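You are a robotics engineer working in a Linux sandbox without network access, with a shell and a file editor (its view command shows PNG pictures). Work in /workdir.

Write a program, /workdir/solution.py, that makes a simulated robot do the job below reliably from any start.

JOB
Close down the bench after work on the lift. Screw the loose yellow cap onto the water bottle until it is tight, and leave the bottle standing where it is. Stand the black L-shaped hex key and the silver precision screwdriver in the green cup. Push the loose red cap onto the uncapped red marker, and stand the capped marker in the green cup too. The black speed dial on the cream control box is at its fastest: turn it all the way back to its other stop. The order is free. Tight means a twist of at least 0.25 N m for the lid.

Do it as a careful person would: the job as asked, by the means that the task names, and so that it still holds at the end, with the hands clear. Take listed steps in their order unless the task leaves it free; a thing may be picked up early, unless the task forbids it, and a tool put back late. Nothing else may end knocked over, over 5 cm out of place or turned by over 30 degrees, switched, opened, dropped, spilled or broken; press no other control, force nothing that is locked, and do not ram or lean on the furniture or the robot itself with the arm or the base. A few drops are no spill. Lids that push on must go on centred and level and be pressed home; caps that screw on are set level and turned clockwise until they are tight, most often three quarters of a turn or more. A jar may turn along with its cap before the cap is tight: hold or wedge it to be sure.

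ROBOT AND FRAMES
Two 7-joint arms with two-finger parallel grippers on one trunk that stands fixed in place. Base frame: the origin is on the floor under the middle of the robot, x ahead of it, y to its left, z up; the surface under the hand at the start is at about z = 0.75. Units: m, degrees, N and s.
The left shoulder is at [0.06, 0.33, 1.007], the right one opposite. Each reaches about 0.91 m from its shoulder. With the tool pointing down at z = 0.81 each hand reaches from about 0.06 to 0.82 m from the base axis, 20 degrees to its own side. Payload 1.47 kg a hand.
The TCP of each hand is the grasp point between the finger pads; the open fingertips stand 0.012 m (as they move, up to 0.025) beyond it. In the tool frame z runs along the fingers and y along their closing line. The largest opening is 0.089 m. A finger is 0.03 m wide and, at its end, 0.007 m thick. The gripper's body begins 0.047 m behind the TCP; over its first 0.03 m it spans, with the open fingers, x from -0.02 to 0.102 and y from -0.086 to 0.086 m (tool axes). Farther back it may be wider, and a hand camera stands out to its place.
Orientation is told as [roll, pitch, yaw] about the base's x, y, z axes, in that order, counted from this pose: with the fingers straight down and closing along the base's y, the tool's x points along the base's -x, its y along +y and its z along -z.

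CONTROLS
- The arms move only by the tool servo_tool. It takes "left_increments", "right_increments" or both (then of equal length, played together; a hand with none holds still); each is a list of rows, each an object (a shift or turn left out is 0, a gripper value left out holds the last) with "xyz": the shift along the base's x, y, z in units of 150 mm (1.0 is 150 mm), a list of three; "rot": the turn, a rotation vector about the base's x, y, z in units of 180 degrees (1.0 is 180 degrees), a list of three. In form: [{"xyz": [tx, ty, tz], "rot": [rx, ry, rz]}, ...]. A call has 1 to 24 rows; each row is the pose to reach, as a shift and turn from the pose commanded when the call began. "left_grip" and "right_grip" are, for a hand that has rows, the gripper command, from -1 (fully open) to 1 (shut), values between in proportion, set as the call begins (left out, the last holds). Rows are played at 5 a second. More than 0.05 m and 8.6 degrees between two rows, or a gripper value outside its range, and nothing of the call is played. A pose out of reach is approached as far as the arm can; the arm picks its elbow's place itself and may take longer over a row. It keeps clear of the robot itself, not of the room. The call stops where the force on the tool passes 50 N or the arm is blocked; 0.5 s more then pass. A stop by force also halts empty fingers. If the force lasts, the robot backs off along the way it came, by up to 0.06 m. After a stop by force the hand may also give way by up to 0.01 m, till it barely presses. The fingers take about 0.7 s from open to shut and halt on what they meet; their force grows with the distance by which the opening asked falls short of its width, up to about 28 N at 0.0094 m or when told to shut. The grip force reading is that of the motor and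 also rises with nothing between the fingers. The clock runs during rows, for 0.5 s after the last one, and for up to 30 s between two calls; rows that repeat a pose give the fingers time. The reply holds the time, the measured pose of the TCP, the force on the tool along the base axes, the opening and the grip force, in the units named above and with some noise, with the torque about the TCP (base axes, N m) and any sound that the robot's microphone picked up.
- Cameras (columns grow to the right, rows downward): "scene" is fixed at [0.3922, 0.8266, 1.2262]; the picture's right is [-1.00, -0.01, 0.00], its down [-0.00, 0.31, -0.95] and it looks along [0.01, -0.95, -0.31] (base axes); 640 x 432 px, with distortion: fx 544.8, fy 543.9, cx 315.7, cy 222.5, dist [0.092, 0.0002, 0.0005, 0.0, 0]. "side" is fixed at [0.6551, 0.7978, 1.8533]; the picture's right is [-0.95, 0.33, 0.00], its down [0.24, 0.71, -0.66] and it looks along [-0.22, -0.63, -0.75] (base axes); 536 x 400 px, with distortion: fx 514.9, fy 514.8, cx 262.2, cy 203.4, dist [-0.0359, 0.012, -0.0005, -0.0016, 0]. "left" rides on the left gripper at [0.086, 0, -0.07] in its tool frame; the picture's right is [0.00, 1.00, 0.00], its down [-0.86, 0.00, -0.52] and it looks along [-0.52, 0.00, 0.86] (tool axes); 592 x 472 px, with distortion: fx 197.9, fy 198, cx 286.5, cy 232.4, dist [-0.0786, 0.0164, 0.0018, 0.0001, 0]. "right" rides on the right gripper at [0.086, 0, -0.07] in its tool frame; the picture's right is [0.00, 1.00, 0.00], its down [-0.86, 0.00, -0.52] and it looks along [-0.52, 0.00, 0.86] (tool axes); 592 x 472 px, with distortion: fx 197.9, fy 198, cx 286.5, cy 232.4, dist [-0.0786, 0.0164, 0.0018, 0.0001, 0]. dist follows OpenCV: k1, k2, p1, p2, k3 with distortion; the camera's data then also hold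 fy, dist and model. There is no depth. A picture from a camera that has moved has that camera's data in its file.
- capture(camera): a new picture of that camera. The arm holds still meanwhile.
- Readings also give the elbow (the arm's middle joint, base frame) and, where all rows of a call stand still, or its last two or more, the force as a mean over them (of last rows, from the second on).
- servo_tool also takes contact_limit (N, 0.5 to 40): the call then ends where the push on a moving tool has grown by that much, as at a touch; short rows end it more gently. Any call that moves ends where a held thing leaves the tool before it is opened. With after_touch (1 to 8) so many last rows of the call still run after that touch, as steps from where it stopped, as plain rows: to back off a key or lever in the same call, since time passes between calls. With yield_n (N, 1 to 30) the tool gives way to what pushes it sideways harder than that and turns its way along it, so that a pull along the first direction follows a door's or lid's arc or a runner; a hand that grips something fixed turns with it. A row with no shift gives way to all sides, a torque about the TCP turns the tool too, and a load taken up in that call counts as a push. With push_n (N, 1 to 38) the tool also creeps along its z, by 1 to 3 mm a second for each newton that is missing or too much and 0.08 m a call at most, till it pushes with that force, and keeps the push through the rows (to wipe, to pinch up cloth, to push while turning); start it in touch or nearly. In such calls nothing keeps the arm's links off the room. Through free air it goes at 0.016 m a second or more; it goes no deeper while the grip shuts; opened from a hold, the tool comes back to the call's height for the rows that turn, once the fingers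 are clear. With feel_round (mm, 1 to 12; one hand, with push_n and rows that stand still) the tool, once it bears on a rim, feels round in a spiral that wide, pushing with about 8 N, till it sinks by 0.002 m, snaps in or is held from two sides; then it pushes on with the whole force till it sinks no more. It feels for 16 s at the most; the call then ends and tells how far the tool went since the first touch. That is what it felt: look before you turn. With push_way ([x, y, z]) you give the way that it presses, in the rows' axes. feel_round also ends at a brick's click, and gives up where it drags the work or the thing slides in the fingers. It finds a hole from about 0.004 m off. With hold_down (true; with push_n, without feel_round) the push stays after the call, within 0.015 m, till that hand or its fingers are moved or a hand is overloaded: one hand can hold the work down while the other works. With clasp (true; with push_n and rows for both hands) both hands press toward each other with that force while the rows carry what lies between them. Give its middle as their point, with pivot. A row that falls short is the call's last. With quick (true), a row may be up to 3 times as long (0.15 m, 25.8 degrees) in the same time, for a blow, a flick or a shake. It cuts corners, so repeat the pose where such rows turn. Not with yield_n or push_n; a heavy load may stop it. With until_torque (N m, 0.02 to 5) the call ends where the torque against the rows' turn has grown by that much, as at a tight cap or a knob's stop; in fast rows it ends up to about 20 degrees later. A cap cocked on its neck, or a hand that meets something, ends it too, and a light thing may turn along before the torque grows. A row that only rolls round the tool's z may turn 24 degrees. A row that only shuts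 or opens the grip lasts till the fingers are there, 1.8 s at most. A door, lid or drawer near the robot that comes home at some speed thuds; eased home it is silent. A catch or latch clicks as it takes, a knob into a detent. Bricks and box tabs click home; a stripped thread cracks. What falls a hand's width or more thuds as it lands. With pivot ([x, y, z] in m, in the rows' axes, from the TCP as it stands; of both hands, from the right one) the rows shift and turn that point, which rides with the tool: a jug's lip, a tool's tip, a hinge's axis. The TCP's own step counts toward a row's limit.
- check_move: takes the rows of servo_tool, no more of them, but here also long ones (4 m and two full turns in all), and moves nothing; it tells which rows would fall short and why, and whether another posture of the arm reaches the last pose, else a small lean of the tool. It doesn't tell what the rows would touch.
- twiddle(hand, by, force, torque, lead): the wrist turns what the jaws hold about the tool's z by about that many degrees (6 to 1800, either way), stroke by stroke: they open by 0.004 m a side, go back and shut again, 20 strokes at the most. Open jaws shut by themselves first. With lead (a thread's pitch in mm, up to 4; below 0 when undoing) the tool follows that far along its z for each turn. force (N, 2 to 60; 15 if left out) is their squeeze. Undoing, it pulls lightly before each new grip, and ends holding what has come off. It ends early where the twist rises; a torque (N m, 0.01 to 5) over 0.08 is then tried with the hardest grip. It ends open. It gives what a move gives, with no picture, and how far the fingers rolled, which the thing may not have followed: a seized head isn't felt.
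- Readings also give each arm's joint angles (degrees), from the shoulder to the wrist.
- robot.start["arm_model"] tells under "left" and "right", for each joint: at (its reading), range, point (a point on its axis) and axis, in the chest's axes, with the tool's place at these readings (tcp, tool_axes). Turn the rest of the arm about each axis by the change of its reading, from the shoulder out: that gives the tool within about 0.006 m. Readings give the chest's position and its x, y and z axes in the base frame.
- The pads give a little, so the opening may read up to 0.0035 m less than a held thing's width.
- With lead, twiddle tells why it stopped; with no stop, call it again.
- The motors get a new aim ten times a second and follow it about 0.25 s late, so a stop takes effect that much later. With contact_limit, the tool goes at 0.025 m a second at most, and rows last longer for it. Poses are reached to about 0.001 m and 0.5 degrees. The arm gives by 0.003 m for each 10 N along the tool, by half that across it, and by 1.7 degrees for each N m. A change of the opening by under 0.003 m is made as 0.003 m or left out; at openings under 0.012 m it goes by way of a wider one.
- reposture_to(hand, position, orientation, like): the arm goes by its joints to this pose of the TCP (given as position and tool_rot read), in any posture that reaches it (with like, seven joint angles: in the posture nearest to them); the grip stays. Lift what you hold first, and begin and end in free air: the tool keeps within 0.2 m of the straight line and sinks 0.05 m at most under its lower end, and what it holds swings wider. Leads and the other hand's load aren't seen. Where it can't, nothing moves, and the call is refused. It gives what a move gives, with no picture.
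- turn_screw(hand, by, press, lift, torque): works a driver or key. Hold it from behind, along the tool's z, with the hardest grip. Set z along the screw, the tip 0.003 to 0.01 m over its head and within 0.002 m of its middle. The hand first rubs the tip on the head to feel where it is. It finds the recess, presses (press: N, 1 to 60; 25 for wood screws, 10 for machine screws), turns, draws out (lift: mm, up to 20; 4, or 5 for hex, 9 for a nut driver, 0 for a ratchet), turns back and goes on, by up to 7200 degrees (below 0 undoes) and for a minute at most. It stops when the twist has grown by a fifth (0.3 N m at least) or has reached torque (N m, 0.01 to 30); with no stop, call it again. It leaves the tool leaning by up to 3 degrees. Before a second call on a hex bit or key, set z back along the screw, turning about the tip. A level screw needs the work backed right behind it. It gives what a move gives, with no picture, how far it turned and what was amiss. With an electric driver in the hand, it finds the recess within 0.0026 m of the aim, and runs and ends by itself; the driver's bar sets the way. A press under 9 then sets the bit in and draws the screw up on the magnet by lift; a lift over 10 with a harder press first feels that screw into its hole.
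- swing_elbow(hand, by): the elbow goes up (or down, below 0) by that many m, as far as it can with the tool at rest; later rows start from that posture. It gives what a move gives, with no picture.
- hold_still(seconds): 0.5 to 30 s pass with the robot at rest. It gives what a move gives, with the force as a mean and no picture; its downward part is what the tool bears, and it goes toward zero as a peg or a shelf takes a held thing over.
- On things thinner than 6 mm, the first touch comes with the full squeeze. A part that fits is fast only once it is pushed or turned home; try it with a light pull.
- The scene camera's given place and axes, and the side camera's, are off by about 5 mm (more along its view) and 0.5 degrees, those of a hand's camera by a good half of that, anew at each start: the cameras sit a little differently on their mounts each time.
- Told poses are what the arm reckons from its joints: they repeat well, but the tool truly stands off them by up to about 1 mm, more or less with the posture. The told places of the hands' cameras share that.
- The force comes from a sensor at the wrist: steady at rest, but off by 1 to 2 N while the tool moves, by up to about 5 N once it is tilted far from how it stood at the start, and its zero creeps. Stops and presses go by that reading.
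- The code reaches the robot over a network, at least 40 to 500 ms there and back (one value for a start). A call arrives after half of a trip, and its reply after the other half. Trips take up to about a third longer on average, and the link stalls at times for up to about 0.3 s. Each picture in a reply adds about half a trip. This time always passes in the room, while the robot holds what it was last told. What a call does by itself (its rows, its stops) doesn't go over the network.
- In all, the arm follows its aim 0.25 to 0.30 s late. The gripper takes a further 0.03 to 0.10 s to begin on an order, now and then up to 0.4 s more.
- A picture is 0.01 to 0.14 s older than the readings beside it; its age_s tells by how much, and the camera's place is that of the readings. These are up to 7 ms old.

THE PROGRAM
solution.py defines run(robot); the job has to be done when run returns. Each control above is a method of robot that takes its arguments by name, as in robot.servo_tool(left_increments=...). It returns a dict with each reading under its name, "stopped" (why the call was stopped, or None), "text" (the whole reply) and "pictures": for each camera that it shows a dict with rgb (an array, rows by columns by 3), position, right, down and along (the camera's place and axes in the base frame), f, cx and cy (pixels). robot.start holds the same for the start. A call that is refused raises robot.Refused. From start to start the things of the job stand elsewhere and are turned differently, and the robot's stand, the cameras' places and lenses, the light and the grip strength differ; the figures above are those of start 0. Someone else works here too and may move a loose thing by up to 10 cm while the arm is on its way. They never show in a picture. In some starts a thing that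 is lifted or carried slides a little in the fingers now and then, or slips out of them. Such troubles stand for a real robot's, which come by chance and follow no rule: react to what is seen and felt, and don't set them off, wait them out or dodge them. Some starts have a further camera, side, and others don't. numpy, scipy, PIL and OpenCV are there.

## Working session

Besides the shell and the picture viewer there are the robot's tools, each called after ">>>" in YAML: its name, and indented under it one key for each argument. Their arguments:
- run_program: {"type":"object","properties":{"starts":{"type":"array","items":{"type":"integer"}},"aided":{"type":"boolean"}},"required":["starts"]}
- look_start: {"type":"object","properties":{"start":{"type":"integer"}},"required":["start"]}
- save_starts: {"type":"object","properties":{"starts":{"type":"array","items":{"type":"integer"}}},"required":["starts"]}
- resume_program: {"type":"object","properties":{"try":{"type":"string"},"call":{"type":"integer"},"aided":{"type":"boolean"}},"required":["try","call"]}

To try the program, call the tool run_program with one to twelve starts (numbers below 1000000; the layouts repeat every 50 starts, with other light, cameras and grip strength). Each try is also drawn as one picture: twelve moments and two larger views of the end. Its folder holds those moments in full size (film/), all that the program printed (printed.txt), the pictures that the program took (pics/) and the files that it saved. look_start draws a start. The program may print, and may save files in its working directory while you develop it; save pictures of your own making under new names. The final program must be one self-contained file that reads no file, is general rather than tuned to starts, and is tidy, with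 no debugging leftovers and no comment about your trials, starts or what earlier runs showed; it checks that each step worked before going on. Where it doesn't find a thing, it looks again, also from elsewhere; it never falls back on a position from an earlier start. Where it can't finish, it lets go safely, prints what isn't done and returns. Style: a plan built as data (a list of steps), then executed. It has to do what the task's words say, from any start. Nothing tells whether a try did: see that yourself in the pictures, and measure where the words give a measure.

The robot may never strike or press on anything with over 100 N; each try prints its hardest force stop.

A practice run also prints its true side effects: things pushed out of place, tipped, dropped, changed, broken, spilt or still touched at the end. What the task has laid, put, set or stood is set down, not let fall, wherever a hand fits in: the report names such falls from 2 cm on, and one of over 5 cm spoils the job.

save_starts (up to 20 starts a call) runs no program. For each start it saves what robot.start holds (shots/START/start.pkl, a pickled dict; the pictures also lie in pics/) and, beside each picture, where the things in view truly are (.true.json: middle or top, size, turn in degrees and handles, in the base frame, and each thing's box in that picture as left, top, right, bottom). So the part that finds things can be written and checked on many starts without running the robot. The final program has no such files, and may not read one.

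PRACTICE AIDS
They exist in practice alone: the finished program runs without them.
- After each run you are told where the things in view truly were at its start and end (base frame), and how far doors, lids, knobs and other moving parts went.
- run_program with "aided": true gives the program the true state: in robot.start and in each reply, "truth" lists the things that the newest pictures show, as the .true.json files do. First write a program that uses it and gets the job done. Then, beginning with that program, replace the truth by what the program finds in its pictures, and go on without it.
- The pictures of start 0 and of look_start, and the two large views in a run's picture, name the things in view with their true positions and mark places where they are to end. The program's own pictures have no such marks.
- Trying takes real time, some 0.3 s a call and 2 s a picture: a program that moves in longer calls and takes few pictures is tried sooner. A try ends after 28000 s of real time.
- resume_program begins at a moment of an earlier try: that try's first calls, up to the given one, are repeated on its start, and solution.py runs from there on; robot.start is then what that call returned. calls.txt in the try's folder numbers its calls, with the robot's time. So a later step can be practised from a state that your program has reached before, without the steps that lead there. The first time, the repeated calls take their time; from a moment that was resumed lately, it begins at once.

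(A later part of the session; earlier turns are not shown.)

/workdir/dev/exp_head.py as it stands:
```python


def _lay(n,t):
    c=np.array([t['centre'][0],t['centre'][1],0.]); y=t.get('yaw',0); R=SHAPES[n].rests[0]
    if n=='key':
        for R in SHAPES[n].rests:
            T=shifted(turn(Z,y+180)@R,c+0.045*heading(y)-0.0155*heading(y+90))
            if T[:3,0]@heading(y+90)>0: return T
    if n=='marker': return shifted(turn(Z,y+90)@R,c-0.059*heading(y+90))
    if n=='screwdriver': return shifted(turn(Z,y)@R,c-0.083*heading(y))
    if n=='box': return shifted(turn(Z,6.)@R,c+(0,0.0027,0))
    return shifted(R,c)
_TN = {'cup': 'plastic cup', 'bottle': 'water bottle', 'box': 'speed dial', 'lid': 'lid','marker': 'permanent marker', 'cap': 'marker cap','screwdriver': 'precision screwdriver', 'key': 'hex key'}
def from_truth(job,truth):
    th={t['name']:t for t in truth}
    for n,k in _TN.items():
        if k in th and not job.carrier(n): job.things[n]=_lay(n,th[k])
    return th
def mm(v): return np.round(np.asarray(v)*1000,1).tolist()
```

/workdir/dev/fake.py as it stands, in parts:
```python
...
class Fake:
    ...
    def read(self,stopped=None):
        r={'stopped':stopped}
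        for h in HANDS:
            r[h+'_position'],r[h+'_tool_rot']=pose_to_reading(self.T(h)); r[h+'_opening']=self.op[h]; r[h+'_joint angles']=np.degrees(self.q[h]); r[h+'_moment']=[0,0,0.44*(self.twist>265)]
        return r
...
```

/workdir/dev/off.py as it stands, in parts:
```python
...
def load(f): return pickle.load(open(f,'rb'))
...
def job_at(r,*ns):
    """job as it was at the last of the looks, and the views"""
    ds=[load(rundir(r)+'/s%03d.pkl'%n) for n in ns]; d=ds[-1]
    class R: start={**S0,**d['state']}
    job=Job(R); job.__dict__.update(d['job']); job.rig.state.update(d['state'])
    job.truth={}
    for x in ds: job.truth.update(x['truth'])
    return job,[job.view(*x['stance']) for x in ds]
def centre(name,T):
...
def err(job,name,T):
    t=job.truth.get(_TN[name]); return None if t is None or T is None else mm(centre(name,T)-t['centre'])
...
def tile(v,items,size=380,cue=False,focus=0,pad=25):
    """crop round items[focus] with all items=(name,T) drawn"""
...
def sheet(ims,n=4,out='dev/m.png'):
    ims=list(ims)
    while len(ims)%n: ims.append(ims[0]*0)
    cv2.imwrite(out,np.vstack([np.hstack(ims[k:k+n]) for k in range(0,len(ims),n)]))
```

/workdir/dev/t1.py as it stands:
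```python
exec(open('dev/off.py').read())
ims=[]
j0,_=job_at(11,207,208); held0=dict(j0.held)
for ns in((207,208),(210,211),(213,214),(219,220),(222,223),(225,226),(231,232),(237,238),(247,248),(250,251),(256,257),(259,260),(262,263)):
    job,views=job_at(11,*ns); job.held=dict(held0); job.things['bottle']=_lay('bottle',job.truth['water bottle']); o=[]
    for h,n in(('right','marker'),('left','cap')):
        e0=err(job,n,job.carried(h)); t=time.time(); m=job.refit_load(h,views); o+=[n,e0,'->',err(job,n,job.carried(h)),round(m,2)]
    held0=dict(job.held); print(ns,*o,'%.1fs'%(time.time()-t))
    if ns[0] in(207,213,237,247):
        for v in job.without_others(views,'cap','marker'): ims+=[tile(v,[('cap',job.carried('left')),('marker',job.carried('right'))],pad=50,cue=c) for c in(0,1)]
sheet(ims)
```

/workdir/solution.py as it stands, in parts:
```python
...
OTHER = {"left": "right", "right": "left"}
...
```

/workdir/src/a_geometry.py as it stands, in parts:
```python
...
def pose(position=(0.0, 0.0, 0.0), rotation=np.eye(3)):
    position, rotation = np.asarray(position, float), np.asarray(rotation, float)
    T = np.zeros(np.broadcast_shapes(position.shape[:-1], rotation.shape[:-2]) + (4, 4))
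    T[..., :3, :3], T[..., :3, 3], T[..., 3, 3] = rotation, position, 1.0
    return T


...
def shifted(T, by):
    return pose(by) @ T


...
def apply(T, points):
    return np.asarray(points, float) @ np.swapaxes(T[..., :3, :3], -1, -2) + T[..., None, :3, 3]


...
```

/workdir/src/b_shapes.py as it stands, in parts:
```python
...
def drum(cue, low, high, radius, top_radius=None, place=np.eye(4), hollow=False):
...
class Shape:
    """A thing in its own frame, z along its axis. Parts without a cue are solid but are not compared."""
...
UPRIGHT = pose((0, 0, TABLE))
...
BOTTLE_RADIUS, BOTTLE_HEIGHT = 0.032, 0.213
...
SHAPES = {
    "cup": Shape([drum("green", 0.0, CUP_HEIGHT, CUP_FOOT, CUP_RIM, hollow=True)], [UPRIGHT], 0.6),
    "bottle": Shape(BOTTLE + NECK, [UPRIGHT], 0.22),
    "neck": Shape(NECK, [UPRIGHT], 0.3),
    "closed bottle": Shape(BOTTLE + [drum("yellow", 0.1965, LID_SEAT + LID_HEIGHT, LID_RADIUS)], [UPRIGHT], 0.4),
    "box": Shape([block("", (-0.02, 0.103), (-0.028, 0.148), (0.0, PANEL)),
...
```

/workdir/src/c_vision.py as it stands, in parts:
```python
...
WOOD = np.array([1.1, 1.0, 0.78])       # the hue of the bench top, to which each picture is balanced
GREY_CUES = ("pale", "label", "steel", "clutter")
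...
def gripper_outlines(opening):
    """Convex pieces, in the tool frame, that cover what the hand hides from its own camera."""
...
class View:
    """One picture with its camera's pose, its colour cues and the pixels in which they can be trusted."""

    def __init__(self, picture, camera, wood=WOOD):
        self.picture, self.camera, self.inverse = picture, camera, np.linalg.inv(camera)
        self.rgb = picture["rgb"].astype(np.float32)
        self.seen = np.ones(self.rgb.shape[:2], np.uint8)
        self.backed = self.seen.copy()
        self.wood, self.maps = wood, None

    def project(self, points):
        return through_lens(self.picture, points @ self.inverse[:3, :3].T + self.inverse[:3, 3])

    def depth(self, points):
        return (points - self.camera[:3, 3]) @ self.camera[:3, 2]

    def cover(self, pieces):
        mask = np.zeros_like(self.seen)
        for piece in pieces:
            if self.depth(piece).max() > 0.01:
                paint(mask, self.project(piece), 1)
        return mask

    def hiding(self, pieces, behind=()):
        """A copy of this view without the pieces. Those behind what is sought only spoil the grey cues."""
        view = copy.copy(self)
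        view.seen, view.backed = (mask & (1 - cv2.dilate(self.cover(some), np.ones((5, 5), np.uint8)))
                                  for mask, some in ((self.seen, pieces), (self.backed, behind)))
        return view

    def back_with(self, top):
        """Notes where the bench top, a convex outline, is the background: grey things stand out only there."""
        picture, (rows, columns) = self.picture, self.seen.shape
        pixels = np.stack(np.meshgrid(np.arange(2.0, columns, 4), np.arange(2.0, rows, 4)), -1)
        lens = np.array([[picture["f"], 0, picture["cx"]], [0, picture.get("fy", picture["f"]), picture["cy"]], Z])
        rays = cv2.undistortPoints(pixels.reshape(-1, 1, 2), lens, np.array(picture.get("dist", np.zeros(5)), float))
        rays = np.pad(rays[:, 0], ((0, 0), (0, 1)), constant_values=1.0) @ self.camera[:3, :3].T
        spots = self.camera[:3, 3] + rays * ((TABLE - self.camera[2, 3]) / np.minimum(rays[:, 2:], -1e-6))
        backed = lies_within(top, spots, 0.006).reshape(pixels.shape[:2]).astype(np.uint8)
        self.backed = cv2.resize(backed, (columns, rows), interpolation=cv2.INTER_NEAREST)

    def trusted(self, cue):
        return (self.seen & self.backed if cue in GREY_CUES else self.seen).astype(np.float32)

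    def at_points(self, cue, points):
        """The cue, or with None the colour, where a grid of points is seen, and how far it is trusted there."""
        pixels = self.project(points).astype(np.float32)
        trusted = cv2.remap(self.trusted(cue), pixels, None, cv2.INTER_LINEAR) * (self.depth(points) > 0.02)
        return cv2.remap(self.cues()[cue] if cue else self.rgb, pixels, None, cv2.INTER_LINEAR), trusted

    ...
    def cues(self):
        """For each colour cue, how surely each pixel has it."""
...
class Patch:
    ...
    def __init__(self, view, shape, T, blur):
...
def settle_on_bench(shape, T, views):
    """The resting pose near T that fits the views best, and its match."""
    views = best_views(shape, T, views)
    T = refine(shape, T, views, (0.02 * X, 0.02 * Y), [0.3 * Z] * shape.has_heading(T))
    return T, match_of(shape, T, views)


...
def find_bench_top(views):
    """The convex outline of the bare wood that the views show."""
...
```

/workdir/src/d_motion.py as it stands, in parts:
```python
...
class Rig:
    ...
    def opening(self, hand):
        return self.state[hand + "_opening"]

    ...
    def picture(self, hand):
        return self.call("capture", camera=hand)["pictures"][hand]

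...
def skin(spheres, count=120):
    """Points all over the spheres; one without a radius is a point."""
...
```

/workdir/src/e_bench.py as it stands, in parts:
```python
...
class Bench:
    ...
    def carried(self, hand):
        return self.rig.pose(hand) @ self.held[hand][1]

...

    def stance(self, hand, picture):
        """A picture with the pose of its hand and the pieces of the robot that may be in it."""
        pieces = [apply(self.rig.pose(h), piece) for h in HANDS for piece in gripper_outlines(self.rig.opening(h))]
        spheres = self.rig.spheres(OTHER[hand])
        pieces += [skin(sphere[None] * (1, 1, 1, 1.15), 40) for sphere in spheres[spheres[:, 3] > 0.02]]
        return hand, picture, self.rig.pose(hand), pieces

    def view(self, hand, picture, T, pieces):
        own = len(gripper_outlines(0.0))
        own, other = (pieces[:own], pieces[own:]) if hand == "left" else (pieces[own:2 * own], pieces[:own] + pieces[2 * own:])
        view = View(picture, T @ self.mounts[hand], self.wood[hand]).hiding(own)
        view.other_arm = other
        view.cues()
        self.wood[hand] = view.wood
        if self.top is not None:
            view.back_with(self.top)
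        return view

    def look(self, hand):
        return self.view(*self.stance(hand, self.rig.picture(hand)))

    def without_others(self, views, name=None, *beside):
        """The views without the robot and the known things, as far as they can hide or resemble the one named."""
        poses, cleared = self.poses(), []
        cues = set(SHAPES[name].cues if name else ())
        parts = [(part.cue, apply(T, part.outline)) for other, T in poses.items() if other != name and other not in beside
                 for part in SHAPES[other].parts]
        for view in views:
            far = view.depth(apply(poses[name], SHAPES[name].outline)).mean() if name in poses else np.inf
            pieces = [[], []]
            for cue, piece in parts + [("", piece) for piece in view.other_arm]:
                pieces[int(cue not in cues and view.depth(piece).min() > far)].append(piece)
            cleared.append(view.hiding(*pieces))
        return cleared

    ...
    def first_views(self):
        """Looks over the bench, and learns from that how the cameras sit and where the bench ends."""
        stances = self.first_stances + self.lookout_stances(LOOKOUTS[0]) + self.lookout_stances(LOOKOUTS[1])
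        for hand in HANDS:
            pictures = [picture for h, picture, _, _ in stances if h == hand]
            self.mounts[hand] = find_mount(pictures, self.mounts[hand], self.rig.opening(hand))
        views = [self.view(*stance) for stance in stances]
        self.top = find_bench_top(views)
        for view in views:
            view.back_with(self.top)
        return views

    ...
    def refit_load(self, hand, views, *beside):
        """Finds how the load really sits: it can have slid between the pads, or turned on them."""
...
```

View /workdir/runs/011_start0/film.png

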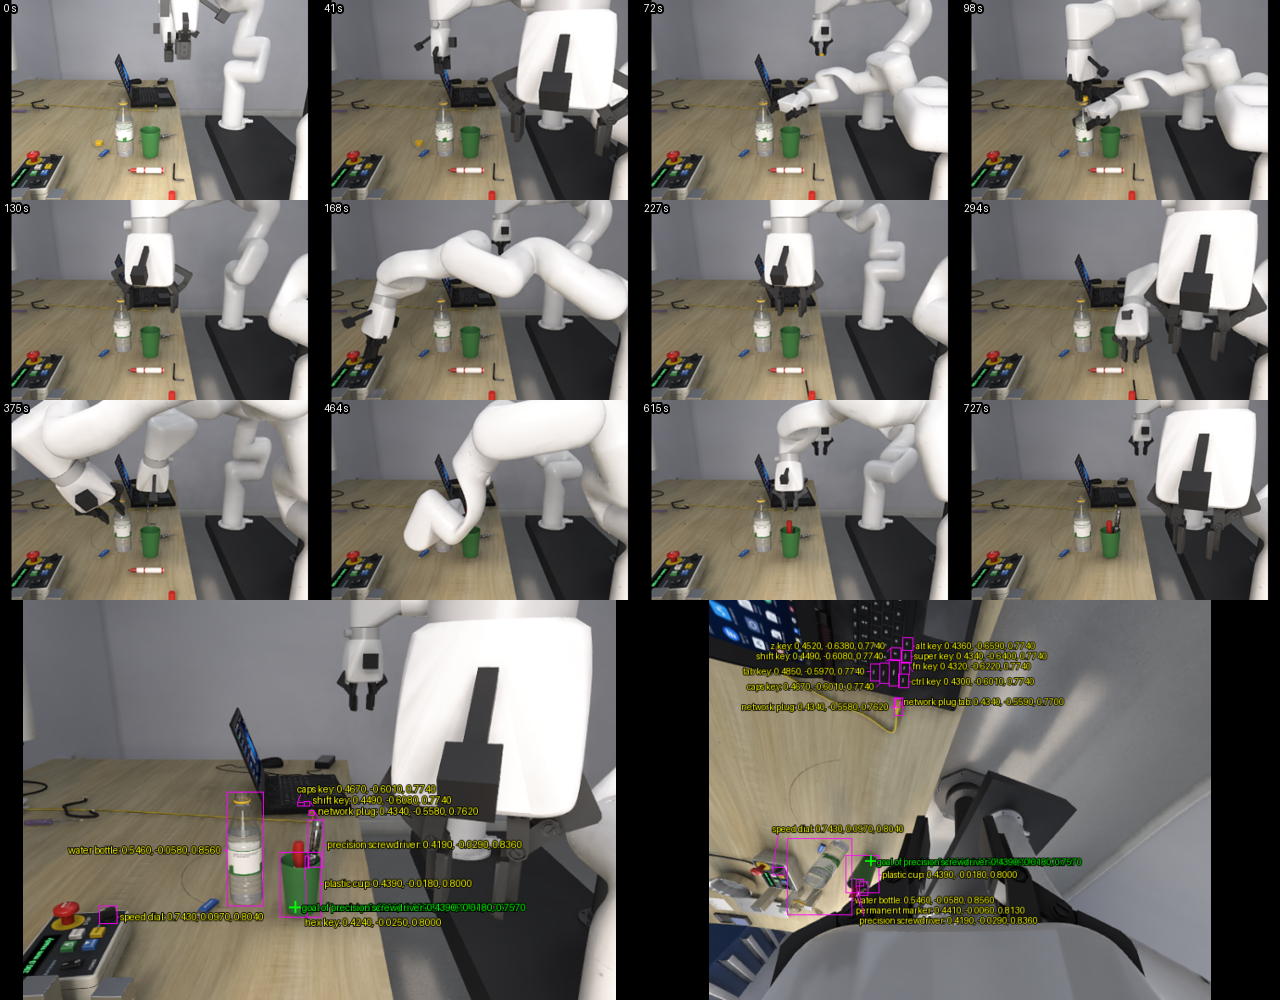

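View /workdir/dev/m.png

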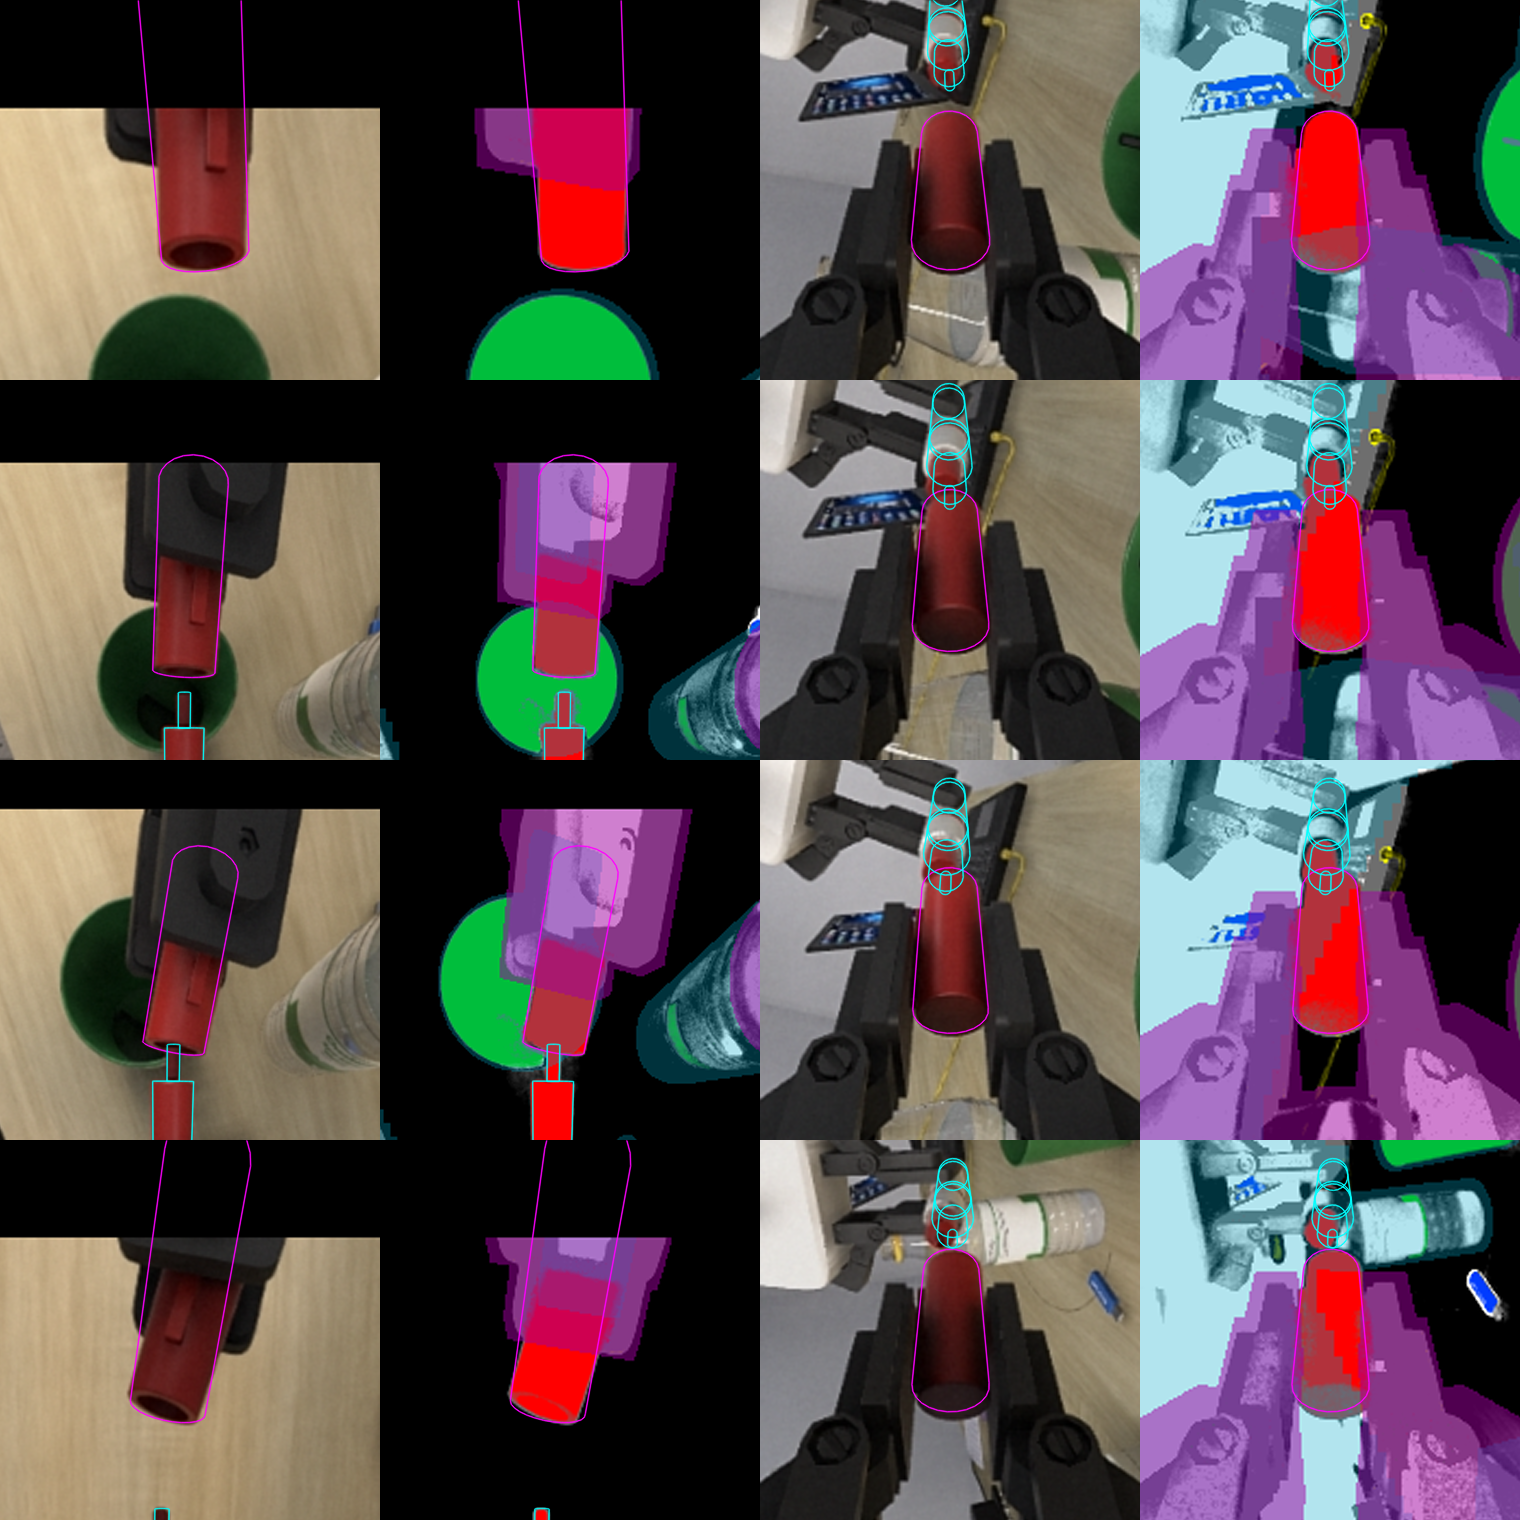

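```bash
cd /workdir && cat dev/e2.py; for s in 014_start3 015_start6 015_start11; do echo == $s; cut -c1-330 runs/$s/printed.txt | head -14; done; head -60 runs/011_start0/log.txt | cut -c1-200
```

```text
def run(robot):
    job=Job(robot); from_truth(job,robot.start['truth']); rig=job.rig; rng=np.random.default_rng(1); th={}
    off=job.things['cap'][:3,3]-(0.37,0.261,0.75)
    job.things.setdefault('lid',shifted(UPRIGHT,off+(0.65,-0.1,0)))
    def look(h):
        t=robot.capture(camera=h)['truth']; th.clear(); th.update({x['name']:x for x in t}); from_truth(job,t); return 1
    job.look=look; job.refit=lambda n,v:job.things[n]; job.notice_changes=lambda *a:0
    for name in ('screwdriver','marker','lid','cap'):
      out=[]
      try:
        h=job.take(name,HANDS,anyhow=True) if name in HOLDS and name!='cap' else job.take(name,HANDS); out=[]; home=rig.pose(h)
        def note():
            look(h); t=th.get(_TN[name]); T=rig.pose(h)
            if t is None: return out.append('?')
            d=T[:3,:3].T@(t['centre']-at(job.carried(h),SHAPES[name].middle))
            tl=np.degrees(np.arccos(min(1,job.carried(h)[2,2])))
            if np.abs(d).max()<0.0016 and name!='screwdriver' and abs(tl-t['tilt'])<2.5 or np.abs(d).max()<0.0016 and name=='screwdriver': return out.append('.')
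            out.append('%.0fs[%.0f %.0f %.0f|%s/%.0f|%.1f]'%(rig.state['t'],*(1e3*d),t['tilt'],tl,1e3*rig.opening(h)))
        note()
        for k in range(5):
            job.line(h,pose((0.47+0.06*(k%2),SIDE[h]*(0.1+0.12*(k%2)),1.08),home[:3,:3])) if k else job.shift(h,0.22*Z); note()
        job.go(h,home[None]); note()
        job.line(h,shifted(home,-HOVER*Z),step=0.004,contact_limit=3.0); job.release(h,0.016); job.shift(h,0.07*Z); look(h)
      except Trouble as e: out.append(str(e)+' '+rig.heard); look(h); out.append(str({k:v for k,v in th.get(_TN[name],{}).items() if k in('centre','tilt')}))
      print(name,*out)
== 014_start3
screwdriver 33s[1 0 0|1/90|16.1] the screwdriver slipped from the fingers thud {'name': 'precision screwdriver', 'centre': [0.577, -0.103, 0.759], 'size': [0.166, 0.018, 0.018], 'yaw': 81.0, 'tilt': 18, 'foot_top_z': [0.746, 0.771]}
marker 67s[-0 -0 -0|90/90|17.5] 69s[-0 0 -0|90/90|17.5] 72s[0 -1 0|90/90|17.5] 74s[0 -0 -0|90/90|17.5] 76s[0 -0 -0|91/91|17.5] 78s[-0 0 -0|91/90|17.5] 82s[-0 -1 2|92/90|17.5]
lid 118s[-1 1 0|0/0|31.1] 120s[0 2 -1|0/0|31.1] 123s[-0 1 0|0/0|31.1] 125s[0 1 -0|0/0|31.1] the lid slipped from the fingers thudthud {'name': 'lid', 'centre': [0.525, -0.115, 0.756], 'size': [0.032, 0.032, 0.013], 'yaw': 103.0, 'tilt': 180, 'foot_top_z': [0.75, 0.763]}
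cap 148s[1 0 0|0/0|17.8] 150s[1 0 0|0/0|17.8] 154s[1 -0 0|0/0|17.8] 156s[1 -0 -0|0/0|17.8] 158s[1 0 -0|0/0|17.8] 160s[1 0 -1|0/0|17.8] 165s[0 1 -2|0/0|17.8]
== 015_start6
screwdriver . . . . . . 43s[2 -1 -1|1/90|15.9]
marker . 79s[-0 0 2|87/90|17.8] 81s[0 0 2|87/90|17.8] 83s[0 1 1|87/90|17.8] 85s[0 0 1|87/90|17.8] 87s[0 1 1|87/90|17.8] 91s[-1 0 3|88/90|17.8]
lid . . . . . . .
cap . . the cap slipped from the fingers thud {'centre': [0.429, 0.088, 0.758], 'tilt': 90}
== 015_start11
screwdriver . . . . . . 55s[1 -1 -2|81/90|16.1]
marker . . . . . . .
lid . . . . . . .
cap . . the cap slipped from the fingers thud {'centre': [0.537, -0.213, 0.758], 'tilt': 90}
  0     0 survey
 10    28   found cup at [442.0, -17.0, 800.0] err [3.3, 1.3, 0.0] tilt 0/0
 10    28   found box at [746.0, 96.0, 804.0] err [3.9, -1.0, -0.0] head 6.1 dialyaw {'handles': [[0.742, 0.097, 0.81]], 'moves': 'turns', 'axis': [0.0, 0.0, -1.0], 'pivot': [0.742, 0.097, 0.796], 'no
 10    28   found bottle at [531.0, -24.0, 856.0] err [-2.6, 2.4, 0.5] tilt 0/0
 10    28   found marker at [450.0, 98.0, 759.0] err [1.1, -1.6, 0.0] dyaw 0.8
 10    28   found lid at [651.0, -99.0, 756.0] err [0.9, 0.9, 0.5] tilt 0/0
 10    28   found cap at [371.0, 260.0, 773.0] err [0.6, -1.2, 0.0] tilt 0/0
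 10    28   found screwdriver at [409.0, -154.0, 759.0] err [0.1, -2.4, -0.2] dyaw 0.9
 10    28   found key at [343.0, 95.0, 753.0] err [1.2, -2.3, 0.8] dyaw -0.1
 10    28   clutter 7619 top [[0.31, 0.89], [0.3, 0.85], [0.3, -0.6], [0.94, -1.0], [1.2, -1.0], [1.2, 0.58], [1.08, 0.88], [1.02, 0.9], [0.73, 0.9]]
 10    28 close_bottle
 10    28  take lid
 12    44   close_in right lid
 13    44    refit lid at [650.0, -100.0, 756.0] err [0.5, -0.2, 0.5] tilt 0/0
 16    49    refit lid at [650.0, -100.0, 756.0] err [0.5, -0.4, 0.5] tilt 0/0
 19    54     . r 1 rows {'right_grip': 1.0} -> [649.6, -100.0, 778.5] op 31.2 F [-0.4, 0.0, 0.3] M [0.0, -0.07, 0.01] None  []
 21    60  hold_bottle left
 23    66   refit bottle at [535.0, -24.0, 856.0] err [1.2, 2.4, 0.5] tilt 0/0
 23    66   neck at [535.0, -24.0, 856.0] err [1.2, 2.4, 0.5] tilt 0/0
 26    72   neck at [538.0, -20.0, 856.0] err [4.5, 5.9, 0.5] tilt 0/0
 29    80     . l 1 rows {'left_grip': 1.0} -> [534.4, -24.9, 875.4] op 58.7 F [0.1, -1.1, 2.6] M [-0.05, 0.01, -0.05] None  []
 29    80  seat_lid right
 33    89   neck at [538.0, -21.0, 856.0] err [3.5, 5.1, 0.5] tilt 0/0
 33    89   load lid match 0.76 at [544.0, -23.0, 982.0] err [5.6, -4.0, -7.9] tilt 1/0 grip [-4.9, -0.0, 35.3] [-0.01, -0.0, -1.0]
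 36    91   neck at [537.0, -21.0, 856.0] err [3.3, 5.1, 0.5] tilt 0/0
 36    91   load lid match 0.76 at [535.0, -20.0, 977.0] err [3.7, -2.5, -2.9] tilt 4/0 grip [-1.3, -0.0, 30.9] [-0.09, -0.0, -1.0]
 39    93   neck at [537.0, -21.0, 856.0] err [3.3, 5.1, 0.5] tilt 0/0
 39    93   load lid match 0.54 at [541.0, -23.0, 968.0] err [7.0, -4.6, -7.3] tilt 5/5 grip [-5.2, 0.0, 35.9] [0.01, 0.0, -1.0]
 41    98     . r 14 rows {'contact_limit': 3.0} -> [532.9, -18.3, 991.4] op 31.2 F [-0.3, -0.5, 0.9] M [0.06, -0.04, 0.01] stopped in row 13 (right hand): the forc  []
 42    99     . r 1 rows {'right_grip': 0.03} -> [532.9, -18.4, 991.4] op 43.5 F [-0.3, -0.4, 0.4] M [0.05, -0.05, 0.01] None thud []
 42    99  screw_lid right
 43   103     . r 13 rows {'right_grip': 0.01} -> [537.3, -20.6, 1010.7] op 43.5 F [-0.2, -0.2, 0.3] M [0.03, -0.03, 0.0] None thud, thud []
 45   107     . r 1 rows {'right_grip': 1.0} -> [538.4, -23.0, 986.1] op 23.2 F [1.8, -2.4, 1.3] M [-0.02, -0.04, 0.12] None  []
 45   107   TROUBLE the lid is not on the neck
 45   107  TROUBLE the lid is not on the neck
 45   107 recover
 47   110 close_bottle
 47   110  take lid
 47   110   survey
 47   110    NO ROUTE left 1
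 48   114      . r 24 rows {} -> [527.3, -97.1, 1043.8] op 0.0 F [-0.1, -0.5, 0.5] M [0.06, -0.03, 0.01] stopped in row 12 (right hand): the held  []
 48   114    TROUBLE the right hand did not get through: stopped in row 12 (right hand): the held thing left the tool; the commanded pose is now the measured one
 48   114   TROUBLE the right hand did not get through: stopped in row 12 (right hand): the held thing left the tool; the commanded pose is now the measured one
 48   114  TROUBLE the right hand did not get through: stopped in row 12 (right hand): the held thing left the tool; the commanded pose is now the measured one
 48   114 recover
 48   114 close_bottle
 48   114  take lid
 48   114   survey
 53   130     found cup at [442.0, -17.0, 800.0] err [3.3, 1.3, 0.0] tilt 0/0
 53   130     found box at [746.0, 96.0, 804.0] err [3.9, -1.0, -0.0] head 6.1 dialyaw {'handles': [[0.742, 0.097, 0.81]], 'moves': 'turns', 'axis': [0.0, 0.0, -1.0], 'pivot': [0.742, 0.097, 0.796], '
 53   130     found bottle at [537.0, -21.0, 856.0] err [-8.7, 37.1, 0.5] tilt 0/0
 53   130     found marker at [450.0, 98.0, 759.0] err [1.1, -1.6, 0.0] dyaw 0.8
 53   130     found cap at [371.0, 260.0, 773.0] err [0.6, -1.2, 0.0] tilt 0/0
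 53   130     found screwdriver at [409.0, -154.0, 759.0] err [0.1, -2.4, -0.2] dyaw 0.9
 53   130     found key at [343.0, 95.0, 753.0] err [1.2, -2.3, 0.8] dyaw -0.1
 53   130     clutter 7619 top [[0.31, 0.89], [0.3, 0.85], [0.3, -0.6], [0.94, -1.0], [1.2, -1.0], [1.2, 0.58], [1.08, 0.88], [1.02, 0.9], [0.73, 0.9]]
 53   130   TROUBLE the lid is not to be seen
 53   130  TROUBLE the lid is not to be seen
 53   130 recover
 53   130 let_go
```

```bash
cd /workdir && python - <<'E'
import pickle,numpy as np
S=pickle.load(open('shots/0/start.pkl','rb'))
for h in('left','right'):
    m=S['arm_model'][h]; print(h,m['range'],np.round(m['axis'][6],2),np.round(m['tool_axes'][2],2),np.round(m['point'],3).tolist())
print([k for k in S])
E
grep -n -i "left the\|slip\|leaves" runs/01[45]*/calls.txt | head; sed -n 1,5p runs/015_start6/calls.txt | cut -c1-250
```

```text
left [[-175.0, 175.0], [-116.0, 118.0], [-175.0, 175.0], [-3.0, 181.0], [-175.0, 175.0], [-95.0, 178.0], [-175.0, 175.0]] [ 0. -0.  1.] [-0.  0. -1.] [[0.06, 0.33, 0.0], [0.06, 0.33, 0.0], [-0.03, 0.44, 0.256], [0.009, 0.415, 0.281], [0.286, 0.228, 0.389], [0.286, 0.228, 0.389], [0.347, 0.183, 0.292]]
right [[-175.0, 175.0], [-116.0, 118.0], [-175.0, 175.0], [-3.0, 181.0], [-175.0, 175.0], [-95.0, 178.0], [-175.0, 175.0]] [ 0.  0. -1.] [ 0.  0. -1.] [[0.06, -0.33, 0.0], [0.06, -0.33, 0.0], [0.0, -0.412, 0.275], [0.04, -0.382, 0.292], [0.314, -0.168, 0.34], [0.314, -0.168, 0.34], [0.373, -0.12, 0.243]]
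['stopped', 'text', 't', 'left_position', 'left_tool_rot', 'left_ft_force', 'left_moment', 'left_opening', 'left_grip_force', 'left_joint angles', 'left_elbow', 'right_position', 'right_tool_rot', 'right_ft_force', 'right_moment', 'right_opening', 'right_grip_force', 'right_joint angles', 'right_elbow', 'chest position', 'chest axes', 'pictures', 'arm_model']
1 5.9 s servo_tool
2 9.9 s servo_tool
3 14.9 s servo_tool
4 15.1 s capture
5 16.5 s servo_tool
```

```bash
cd /workdir && python - <<'E'
import re
p='src/c_vision.py'; s=open(p).read()
old=s[s.index('    def __init__(self, picture, camera, wood=WOOD):'):s.index('    def project(self, points):')]
new='''    def __init__(self, picture, camera, wood=WOOD, other_arm=()):
        self.picture, self.camera, self.inverse = picture, camera, np.linalg.inv(camera)
        self.rgb = picture["rgb"].astype(np.float32)
        self.unique, self.seen, self.backed = np.ones((3,) + self.rgb.shape[:2], np.uint8)
        self.wood, self.other_arm, self.maps = wood, other_arm, None

'''
s=s.replace(old,new)
old=s[s.index('    def hiding(self, pieces, behind=()):'):s.index('    def back_with(self, top):')]
new='''    def hiding(self, alike=(), before=(), behind=()):
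        """A copy of this view that allows for pieces like the thing sought, before it or behind it.

        A colour counts even where it may be hidden, but its absence does not; what is behind spoils only grey cues.
        """
        view = copy.copy(self)
        alike, before, behind = (1 - cv2.dilate(self.cover(pieces), np.ones((5, 5), np.uint8))
                                 for pieces in (alike, before, behind))
        view.unique, view.seen, view.backed = self.unique & alike, self.seen & alike & before, self.backed & behind
        return view

'''
s=s.replace(old,new)
old=s[s.index('    def trusted(self, cue):'):s.index('    def at_points(self, cue, points):')]
new='''    def trusted(self, cue):
        if cue in GREY_CUES:
            return (self.seen & self.backed).astype(np.float32)
        return (self.seen | self.unique & (self.cues()[cue] > 0.6) if cue else self.seen).astype(np.float32)

'''
s=s.replace(old,new)
open(p,'w').write(s)

p='src/e_bench.py'; s=open(p).read()
old=s[s.index('    def stance(self, hand, picture):'):s.index('    def look(self, hand):')]
new='''    def stance(self, hand, picture):
        """A picture with the pose of its hand, and the pieces of that hand and of the other arm."""
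        own, other = ([apply(self.rig.pose(h), piece) for piece in gripper_outlines(self.rig.opening(h))]
                      for h in (hand, OTHER[hand]))
        spheres = self.rig.spheres(OTHER[hand])
        other += [skin(sphere[None] * (1, 1, 1, 1.15), 40) for sphere in spheres[spheres[:, 3] > 0.02]]
        return hand, picture, self.rig.pose(hand), own, other

    def view(self, hand, picture, T, own, other):
        view = View(picture, T @ self.mounts[hand], self.wood[hand], other).hiding(before=own)
        view.cues()
        self.wood[hand] = view.wood
        if self.top is not None:
            view.back_with(self.top)
        return view

'''
s=s.replace(old,new)
s=s.replace('''            pieces = [[], []]
            for cue, piece in parts + [("", piece) for piece in view.other_arm]:
                pieces[int(cue not in cues and view.depth(piece).min() > far)].append(piece)
            cleared.append(view.hiding(*pieces))''','''            alike, before, behind = [], [], []
            for cue, piece in parts + [("", piece) for piece in view.other_arm]:
                like = cue in cues or (name is None and cue)
                (alike if like else behind if view.depth(piece).min() > far else before).append(piece)
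            cleared.append(view.hiding(alike, before, behind))''')
s=s.replace("for h, picture, _, _ in stances if","for h, picture, *_ in stances if")
s=s.replace("self.top = find_bench_top(views)","self.top = find_bench_top(self.without_others(views))")
open(p,'w').write(s)

p='dev/off.py'; s=open(p).read()
s=s.replace("    return job,[job.view(*x['stance']) for x in ds]","""    def st(s):
        if len(s)==5: return s
        h,pic,T,p=s; return (h,pic,T,p[:7],p[7:]) if h=='left' else (h,pic,T,p[7:14],p[:7]+p[14:])
    return job,[job.view(*st(x['stance'])) for x in ds]""")
open(p,'w').write(s)
E
python dev/t1.py
cat > dev/t3.py <<'E'
exec(open('dev/off.py').read())
ims=[]
j0,_=job_at(11,26); held0=dict(j0.held)
for ns in((23,),(26,),(32,33),(35,36),(38,39)):
    job,views=job_at(11,*ns); job.held=dict(held0); job.things['bottle']=shifted(_lay('bottle',job.truth['water bottle']),(0.003,-0.003,0))
    T,m=settle_on_bench(SHAPES['neck'],job.things['bottle'],job.without_others(views,'bottle')); job.things['bottle']=T
    o=['neck',err(job,'neck',T),round(m,2)]
    if len(ns)>1:
        e0=err(job,'lid',job.carried('right')); m=job.refit_load('right',views,'bottle'); o+=['lid',e0,'->',err(job,'lid',job.carried('right')),round(m,2)]; held0=dict(job.held)
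    print(ns,*o)
    for v in job.without_others(views,'lid','bottle'): ims+=[tile(v,[('neck',T),('lid',job.carried('right'))],pad=40,cue=c) for c in(0,1)]
sheet(ims)
E
python dev/t3.py
```

```text
(207, 208) marker [0.2, 0.5, -1.6] -> [0.4, 0.7, -1.8] 0.88 cap [0.1, 0.4, -0.8] -> [-0.7, 0.1, -1.2] 0.93 0.0s
(210, 211) marker [-0.6, 0.6, -1.9] -> [-0.5, 0.4, -1.8] 0.86 cap [-1.3, 0.8, -0.2] -> [-1.3, 0.2, 0.1] 0.92 0.0s
(213, 214) marker [0.6, 0.5, -1.7] -> [0.4, 0.3, -1.8] 0.88 cap [-1.5, 0.2, -0.9] -> [-1.4, 0.4, -0.6] 0.92 0.0s
(219, 220) marker [0.1, -0.1, -2.0] -> [0.2, 0.1, -2.4] 0.86 cap [-1.4, -0.3, -0.4] -> [-1.9, -0.0, -0.2] 0.93 0.0s
(222, 223) marker [0.2, 0.1, -2.4] -> [0.1, -0.1, -2.7] 0.86 cap [-1.4, 0.6, -0.2] -> [-1.4, 0.1, 0.0] 0.91 0.0s
(225, 226) marker [0.1, -0.1, -2.7] -> [0.0, -0.2, -2.9] 0.92 cap [-1.9, -0.7, 0.4] -> [-1.9, -0.6, 0.6] 0.9 0.1s
(231, 232) marker [-0.1, -0.1, -3.1] -> [0.1, 0.2, -2.6] 0.84 cap [-0.7, -0.8, 0.9] -> [-2.0, -0.3, 0.0] 0.89 0.0s
(237, 238) marker [0.1, 0.1, -2.6] -> [-0.1, 0.1, -3.3] 0.91 cap [-2.1, 0.2, -0.8] -> [-1.0, 0.6, -0.6] 0.91 0.1s
(247, 248) marker [-0.8, 0.6, -4.3] -> [-0.9, 0.4, -4.4] 0.79 cap [-2.0, -0.0, -1.3] -> [-1.2, -0.8, -1.0] 0.86 0.1s
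(250, 251) marker [-0.8, 0.3, -4.4] -> [-0.7, 0.0, -4.9] 0.91 cap [-1.2, 0.1, -0.5] -> [-0.8, -0.6, -0.6] 0.84 0.0s
(256, 257) marker [-0.2, 0.0, -4.3] -> [-0.5, -0.0, -3.9] 0.8 cap [-1.8, -6.0, -1.8] -> [-3.8, 1.7, 0.1] 0.8 0.1s
(259, 260) marker [-0.5, -0.0, -4.0] -> [-0.6, -0.0, -3.9] 0.83 cap [-3.2, 0.1, 0.7] -> [-3.7, 3.1, 1.0] 0.85 0.1s
(262, 263) marker [-0.6, -0.1, -3.8] -> [1.2, 0.2, -3.5] 0.76 cap [-5.4, -0.4, -0.8] -> [-0.8, 0.8, 0.1] 0.91 0.1s
(23,) neck [1.9, -2.5, 0.5] 0.27
(26,) neck [0.4, -3.1, 0.5] 0.44
(32, 33) neck [1.8, -1.6, 0.5] 0.45 lid [0.7, -0.7, -1.1] -> [0.0, -0.2, -1.3] 0.82
(35, 36) neck [2.0, -1.3, 0.5] 0.44 lid [0.8, -0.5, -0.7] -> [1.1, -0.8, -1.4] 0.78
(38, 39) neck [2.0, -1.4, 0.5] 0.49 lid [1.2, -0.7, -1.4] -> [0.7, -0.5, -1.3] 0.75
```

View /workdir/dev/m.png

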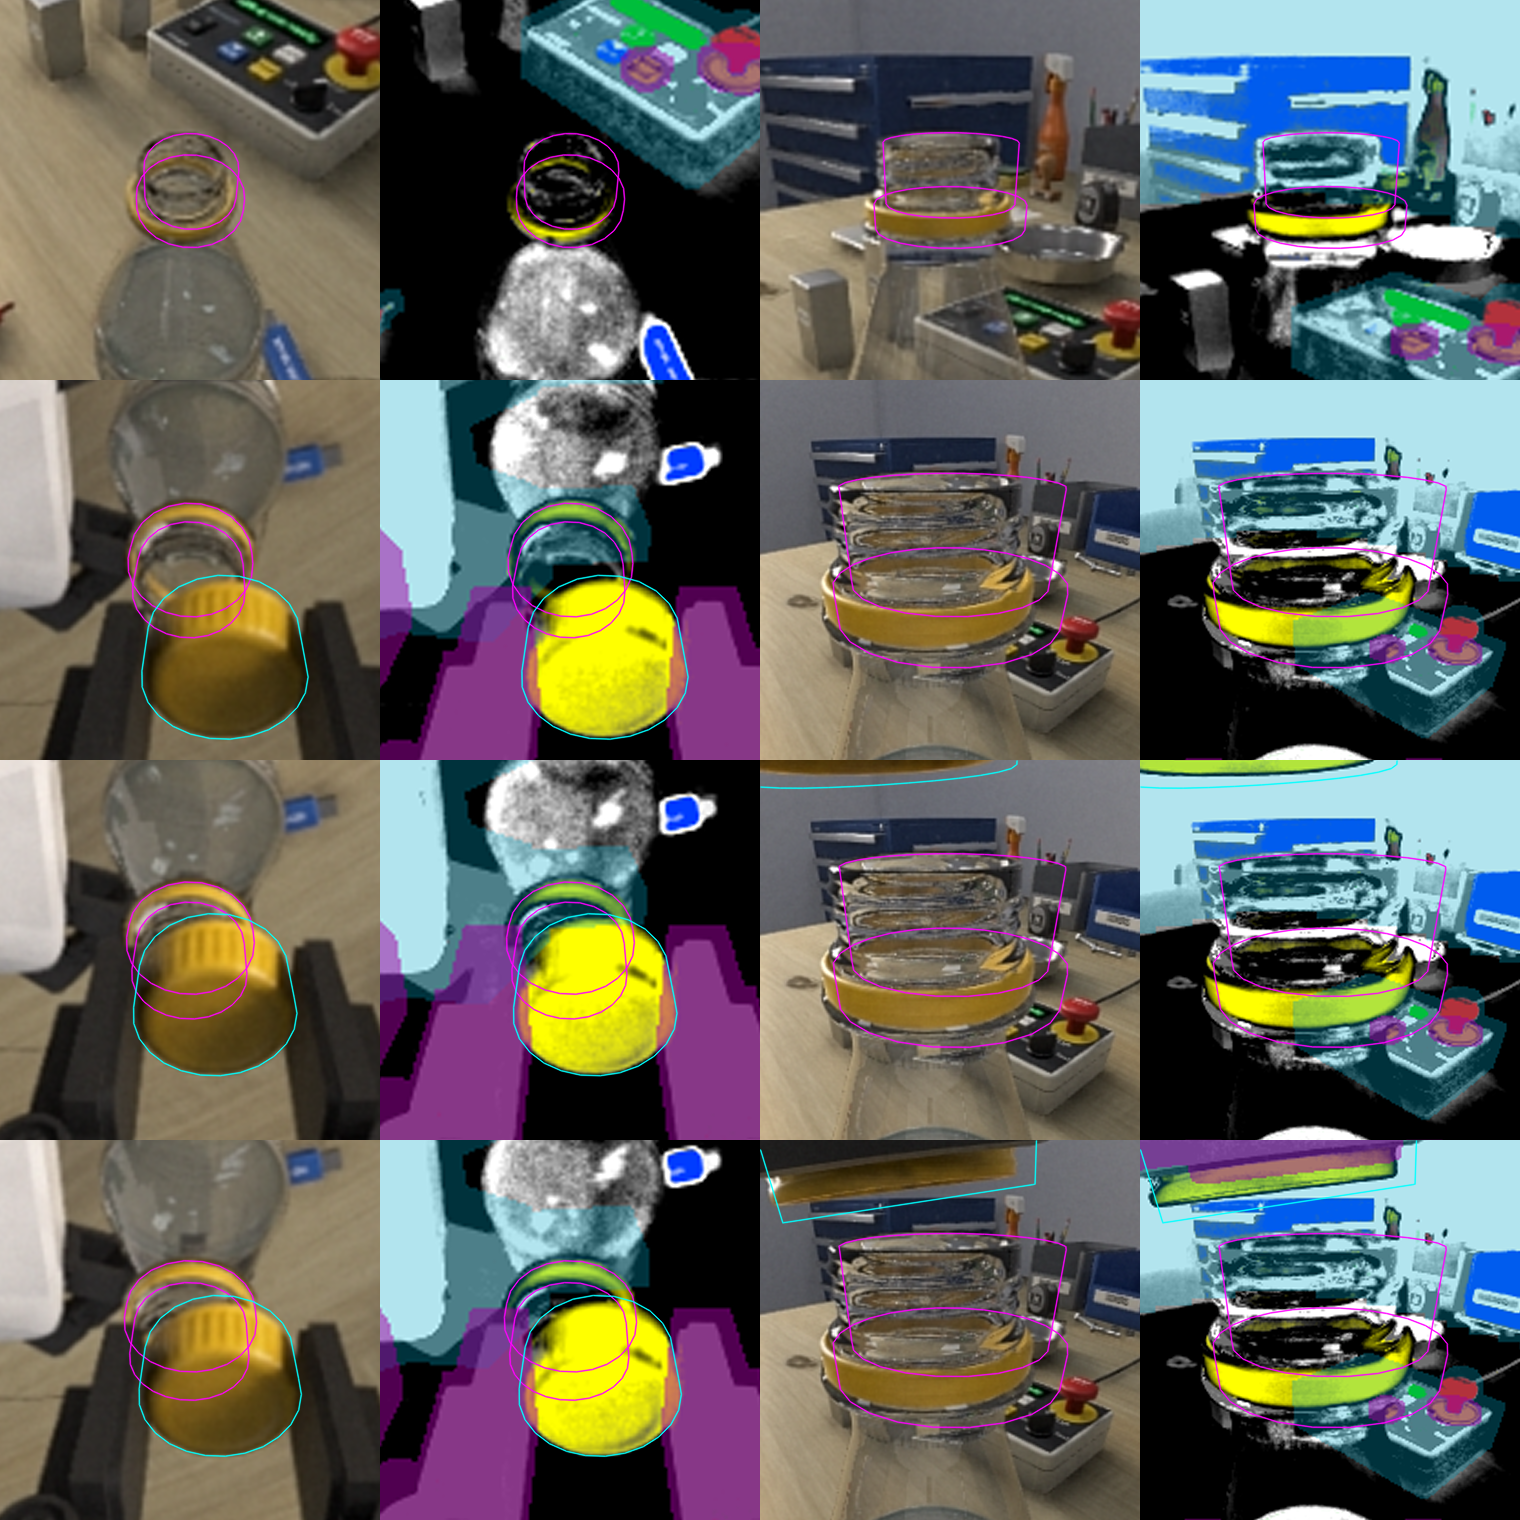

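```bash
cd /workdir && cat > dev/t3.py <<'E'
exec(open('dev/off.py').read())
D=[]
for ns in((26,),(32,33),(35,36),(38,39)):
    job,views=job_at(11,*ns); T=_lay('bottle',job.truth['water bottle']); job.things['bottle']=T; print(job.truth['water bottle'],job.truth.get('lid'))
    D.append((job,T,job.without_others(views,'bottle')))
res=[]
for r in(0.0142,0.0146,0.015,0.0155):
  for lo in(0.1965,0.1972,0.198):
    for hi in(0.2008,0.2015):
      for rc in (0.0135,r):
        sh=Shape([drum('yellow',lo,hi,r),drum('clear',hi,BOTTLE_HEIGHT,rc)],[UPRIGHT],0.3)
        o=[settle_on_bench(sh,shifted(T,(0.002,-0.002,0)),v) for j,T,v in D]
        res.append((np.mean([m for _,m in o]),r,lo,hi,rc,[err(d[0],'neck',T)[:2] for d,(T,_) in zip(D,o)]))
for x in sorted(res,reverse=True)[:8]: print(np.round(x[:5],4),x[5])
E
python dev/t3.py
```

```text
{'name': 'water bottle', 'centre': [0.534, -0.026, 0.856], 'size': [0.064, 0.064, 0.213], 'yaw': 8.0, 'tilt': 0, 'foot_top_z': [0.75, 0.963]} {'name': 'lid', 'centre': [0.3, -0.521, 1.06], 'size': [0.032, 0.032, 0.013], 'yaw': -141.0, 'tilt': 1, 'foot_top_z': [1.053, 1.066]}
{'name': 'water bottle', 'centre': [0.534, -0.026, 0.856], 'size': [0.064, 0.064, 0.213], 'yaw': 8.0, 'tilt': 0, 'foot_top_z': [0.75, 0.963]} {'name': 'lid', 'centre': [0.538, -0.019, 0.99], 'size': [0.032, 0.032, 0.013], 'yaw': 75.0, 'tilt': 0, 'foot_top_z': [0.983, 0.996]}
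{'name': 'water bottle', 'centre': [0.534, -0.026, 0.856], 'size': [0.064, 0.064, 0.213], 'yaw': 8.0, 'tilt': 0, 'foot_top_z': [0.75, 0.963]} {'name': 'lid', 'centre': [0.531, -0.017, 0.98], 'size': [0.032, 0.032, 0.013], 'yaw': 75.0, 'tilt': 0, 'foot_top_z': [0.973, 0.987]}
{'name': 'water bottle', 'centre': [0.534, -0.026, 0.856], 'size': [0.064, 0.064, 0.213], 'yaw': 8.0, 'tilt': 0, 'foot_top_z': [0.75, 0.963]} {'name': 'lid', 'centre': [0.534, -0.018, 0.975], 'size': [0.032, 0.032, 0.013], 'yaw': 75.0, 'tilt': 5, 'foot_top_z': [0.967, 0.983]}
[0.9062 0.0142 0.198  0.2008 0.0142] [[-0.7, -0.7], [-0.2, 0.8], [-0.2, 0.7], [-0.2, 0.9]]
[0.8851 0.0142 0.198  0.2015 0.0142] [[-1.0, -1.6], [-0.2, 0.6], [-0.2, 0.6], [-0.1, 0.7]]
[0.8779 0.0142 0.1972 0.2008 0.0142] [[0.5, 0.6], [0.8, 2.2], [0.9, 2.3], [0.7, 2.0]]
[0.8568 0.0146 0.198  0.2008 0.0146] [[-0.2, 0.0], [-0.1, 0.9], [-0.1, 0.8], [-0.0, 0.9]]
[0.8395 0.0142 0.1972 0.2015 0.0142] [[1.0, 0.8], [0.7, 1.7], [1.1, 2.3], [0.9, 2.1]]
[0.8356 0.0142 0.1972 0.2008 0.0135] [[1.6, 1.8], [0.7, 1.2], [0.7, 1.3], [0.8, 1.4]]
[0.833  0.0146 0.1972 0.2015 0.0146] [[0.2, 0.1], [0.7, 1.9], [1.0, 2.2], [0.8, 1.9]]
[0.8146 0.015  0.1972 0.2008 0.015 ] [[0.0, 0.1], [0.8, 2.2], [0.9, 2.3], [1.0, 2.5]]
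```

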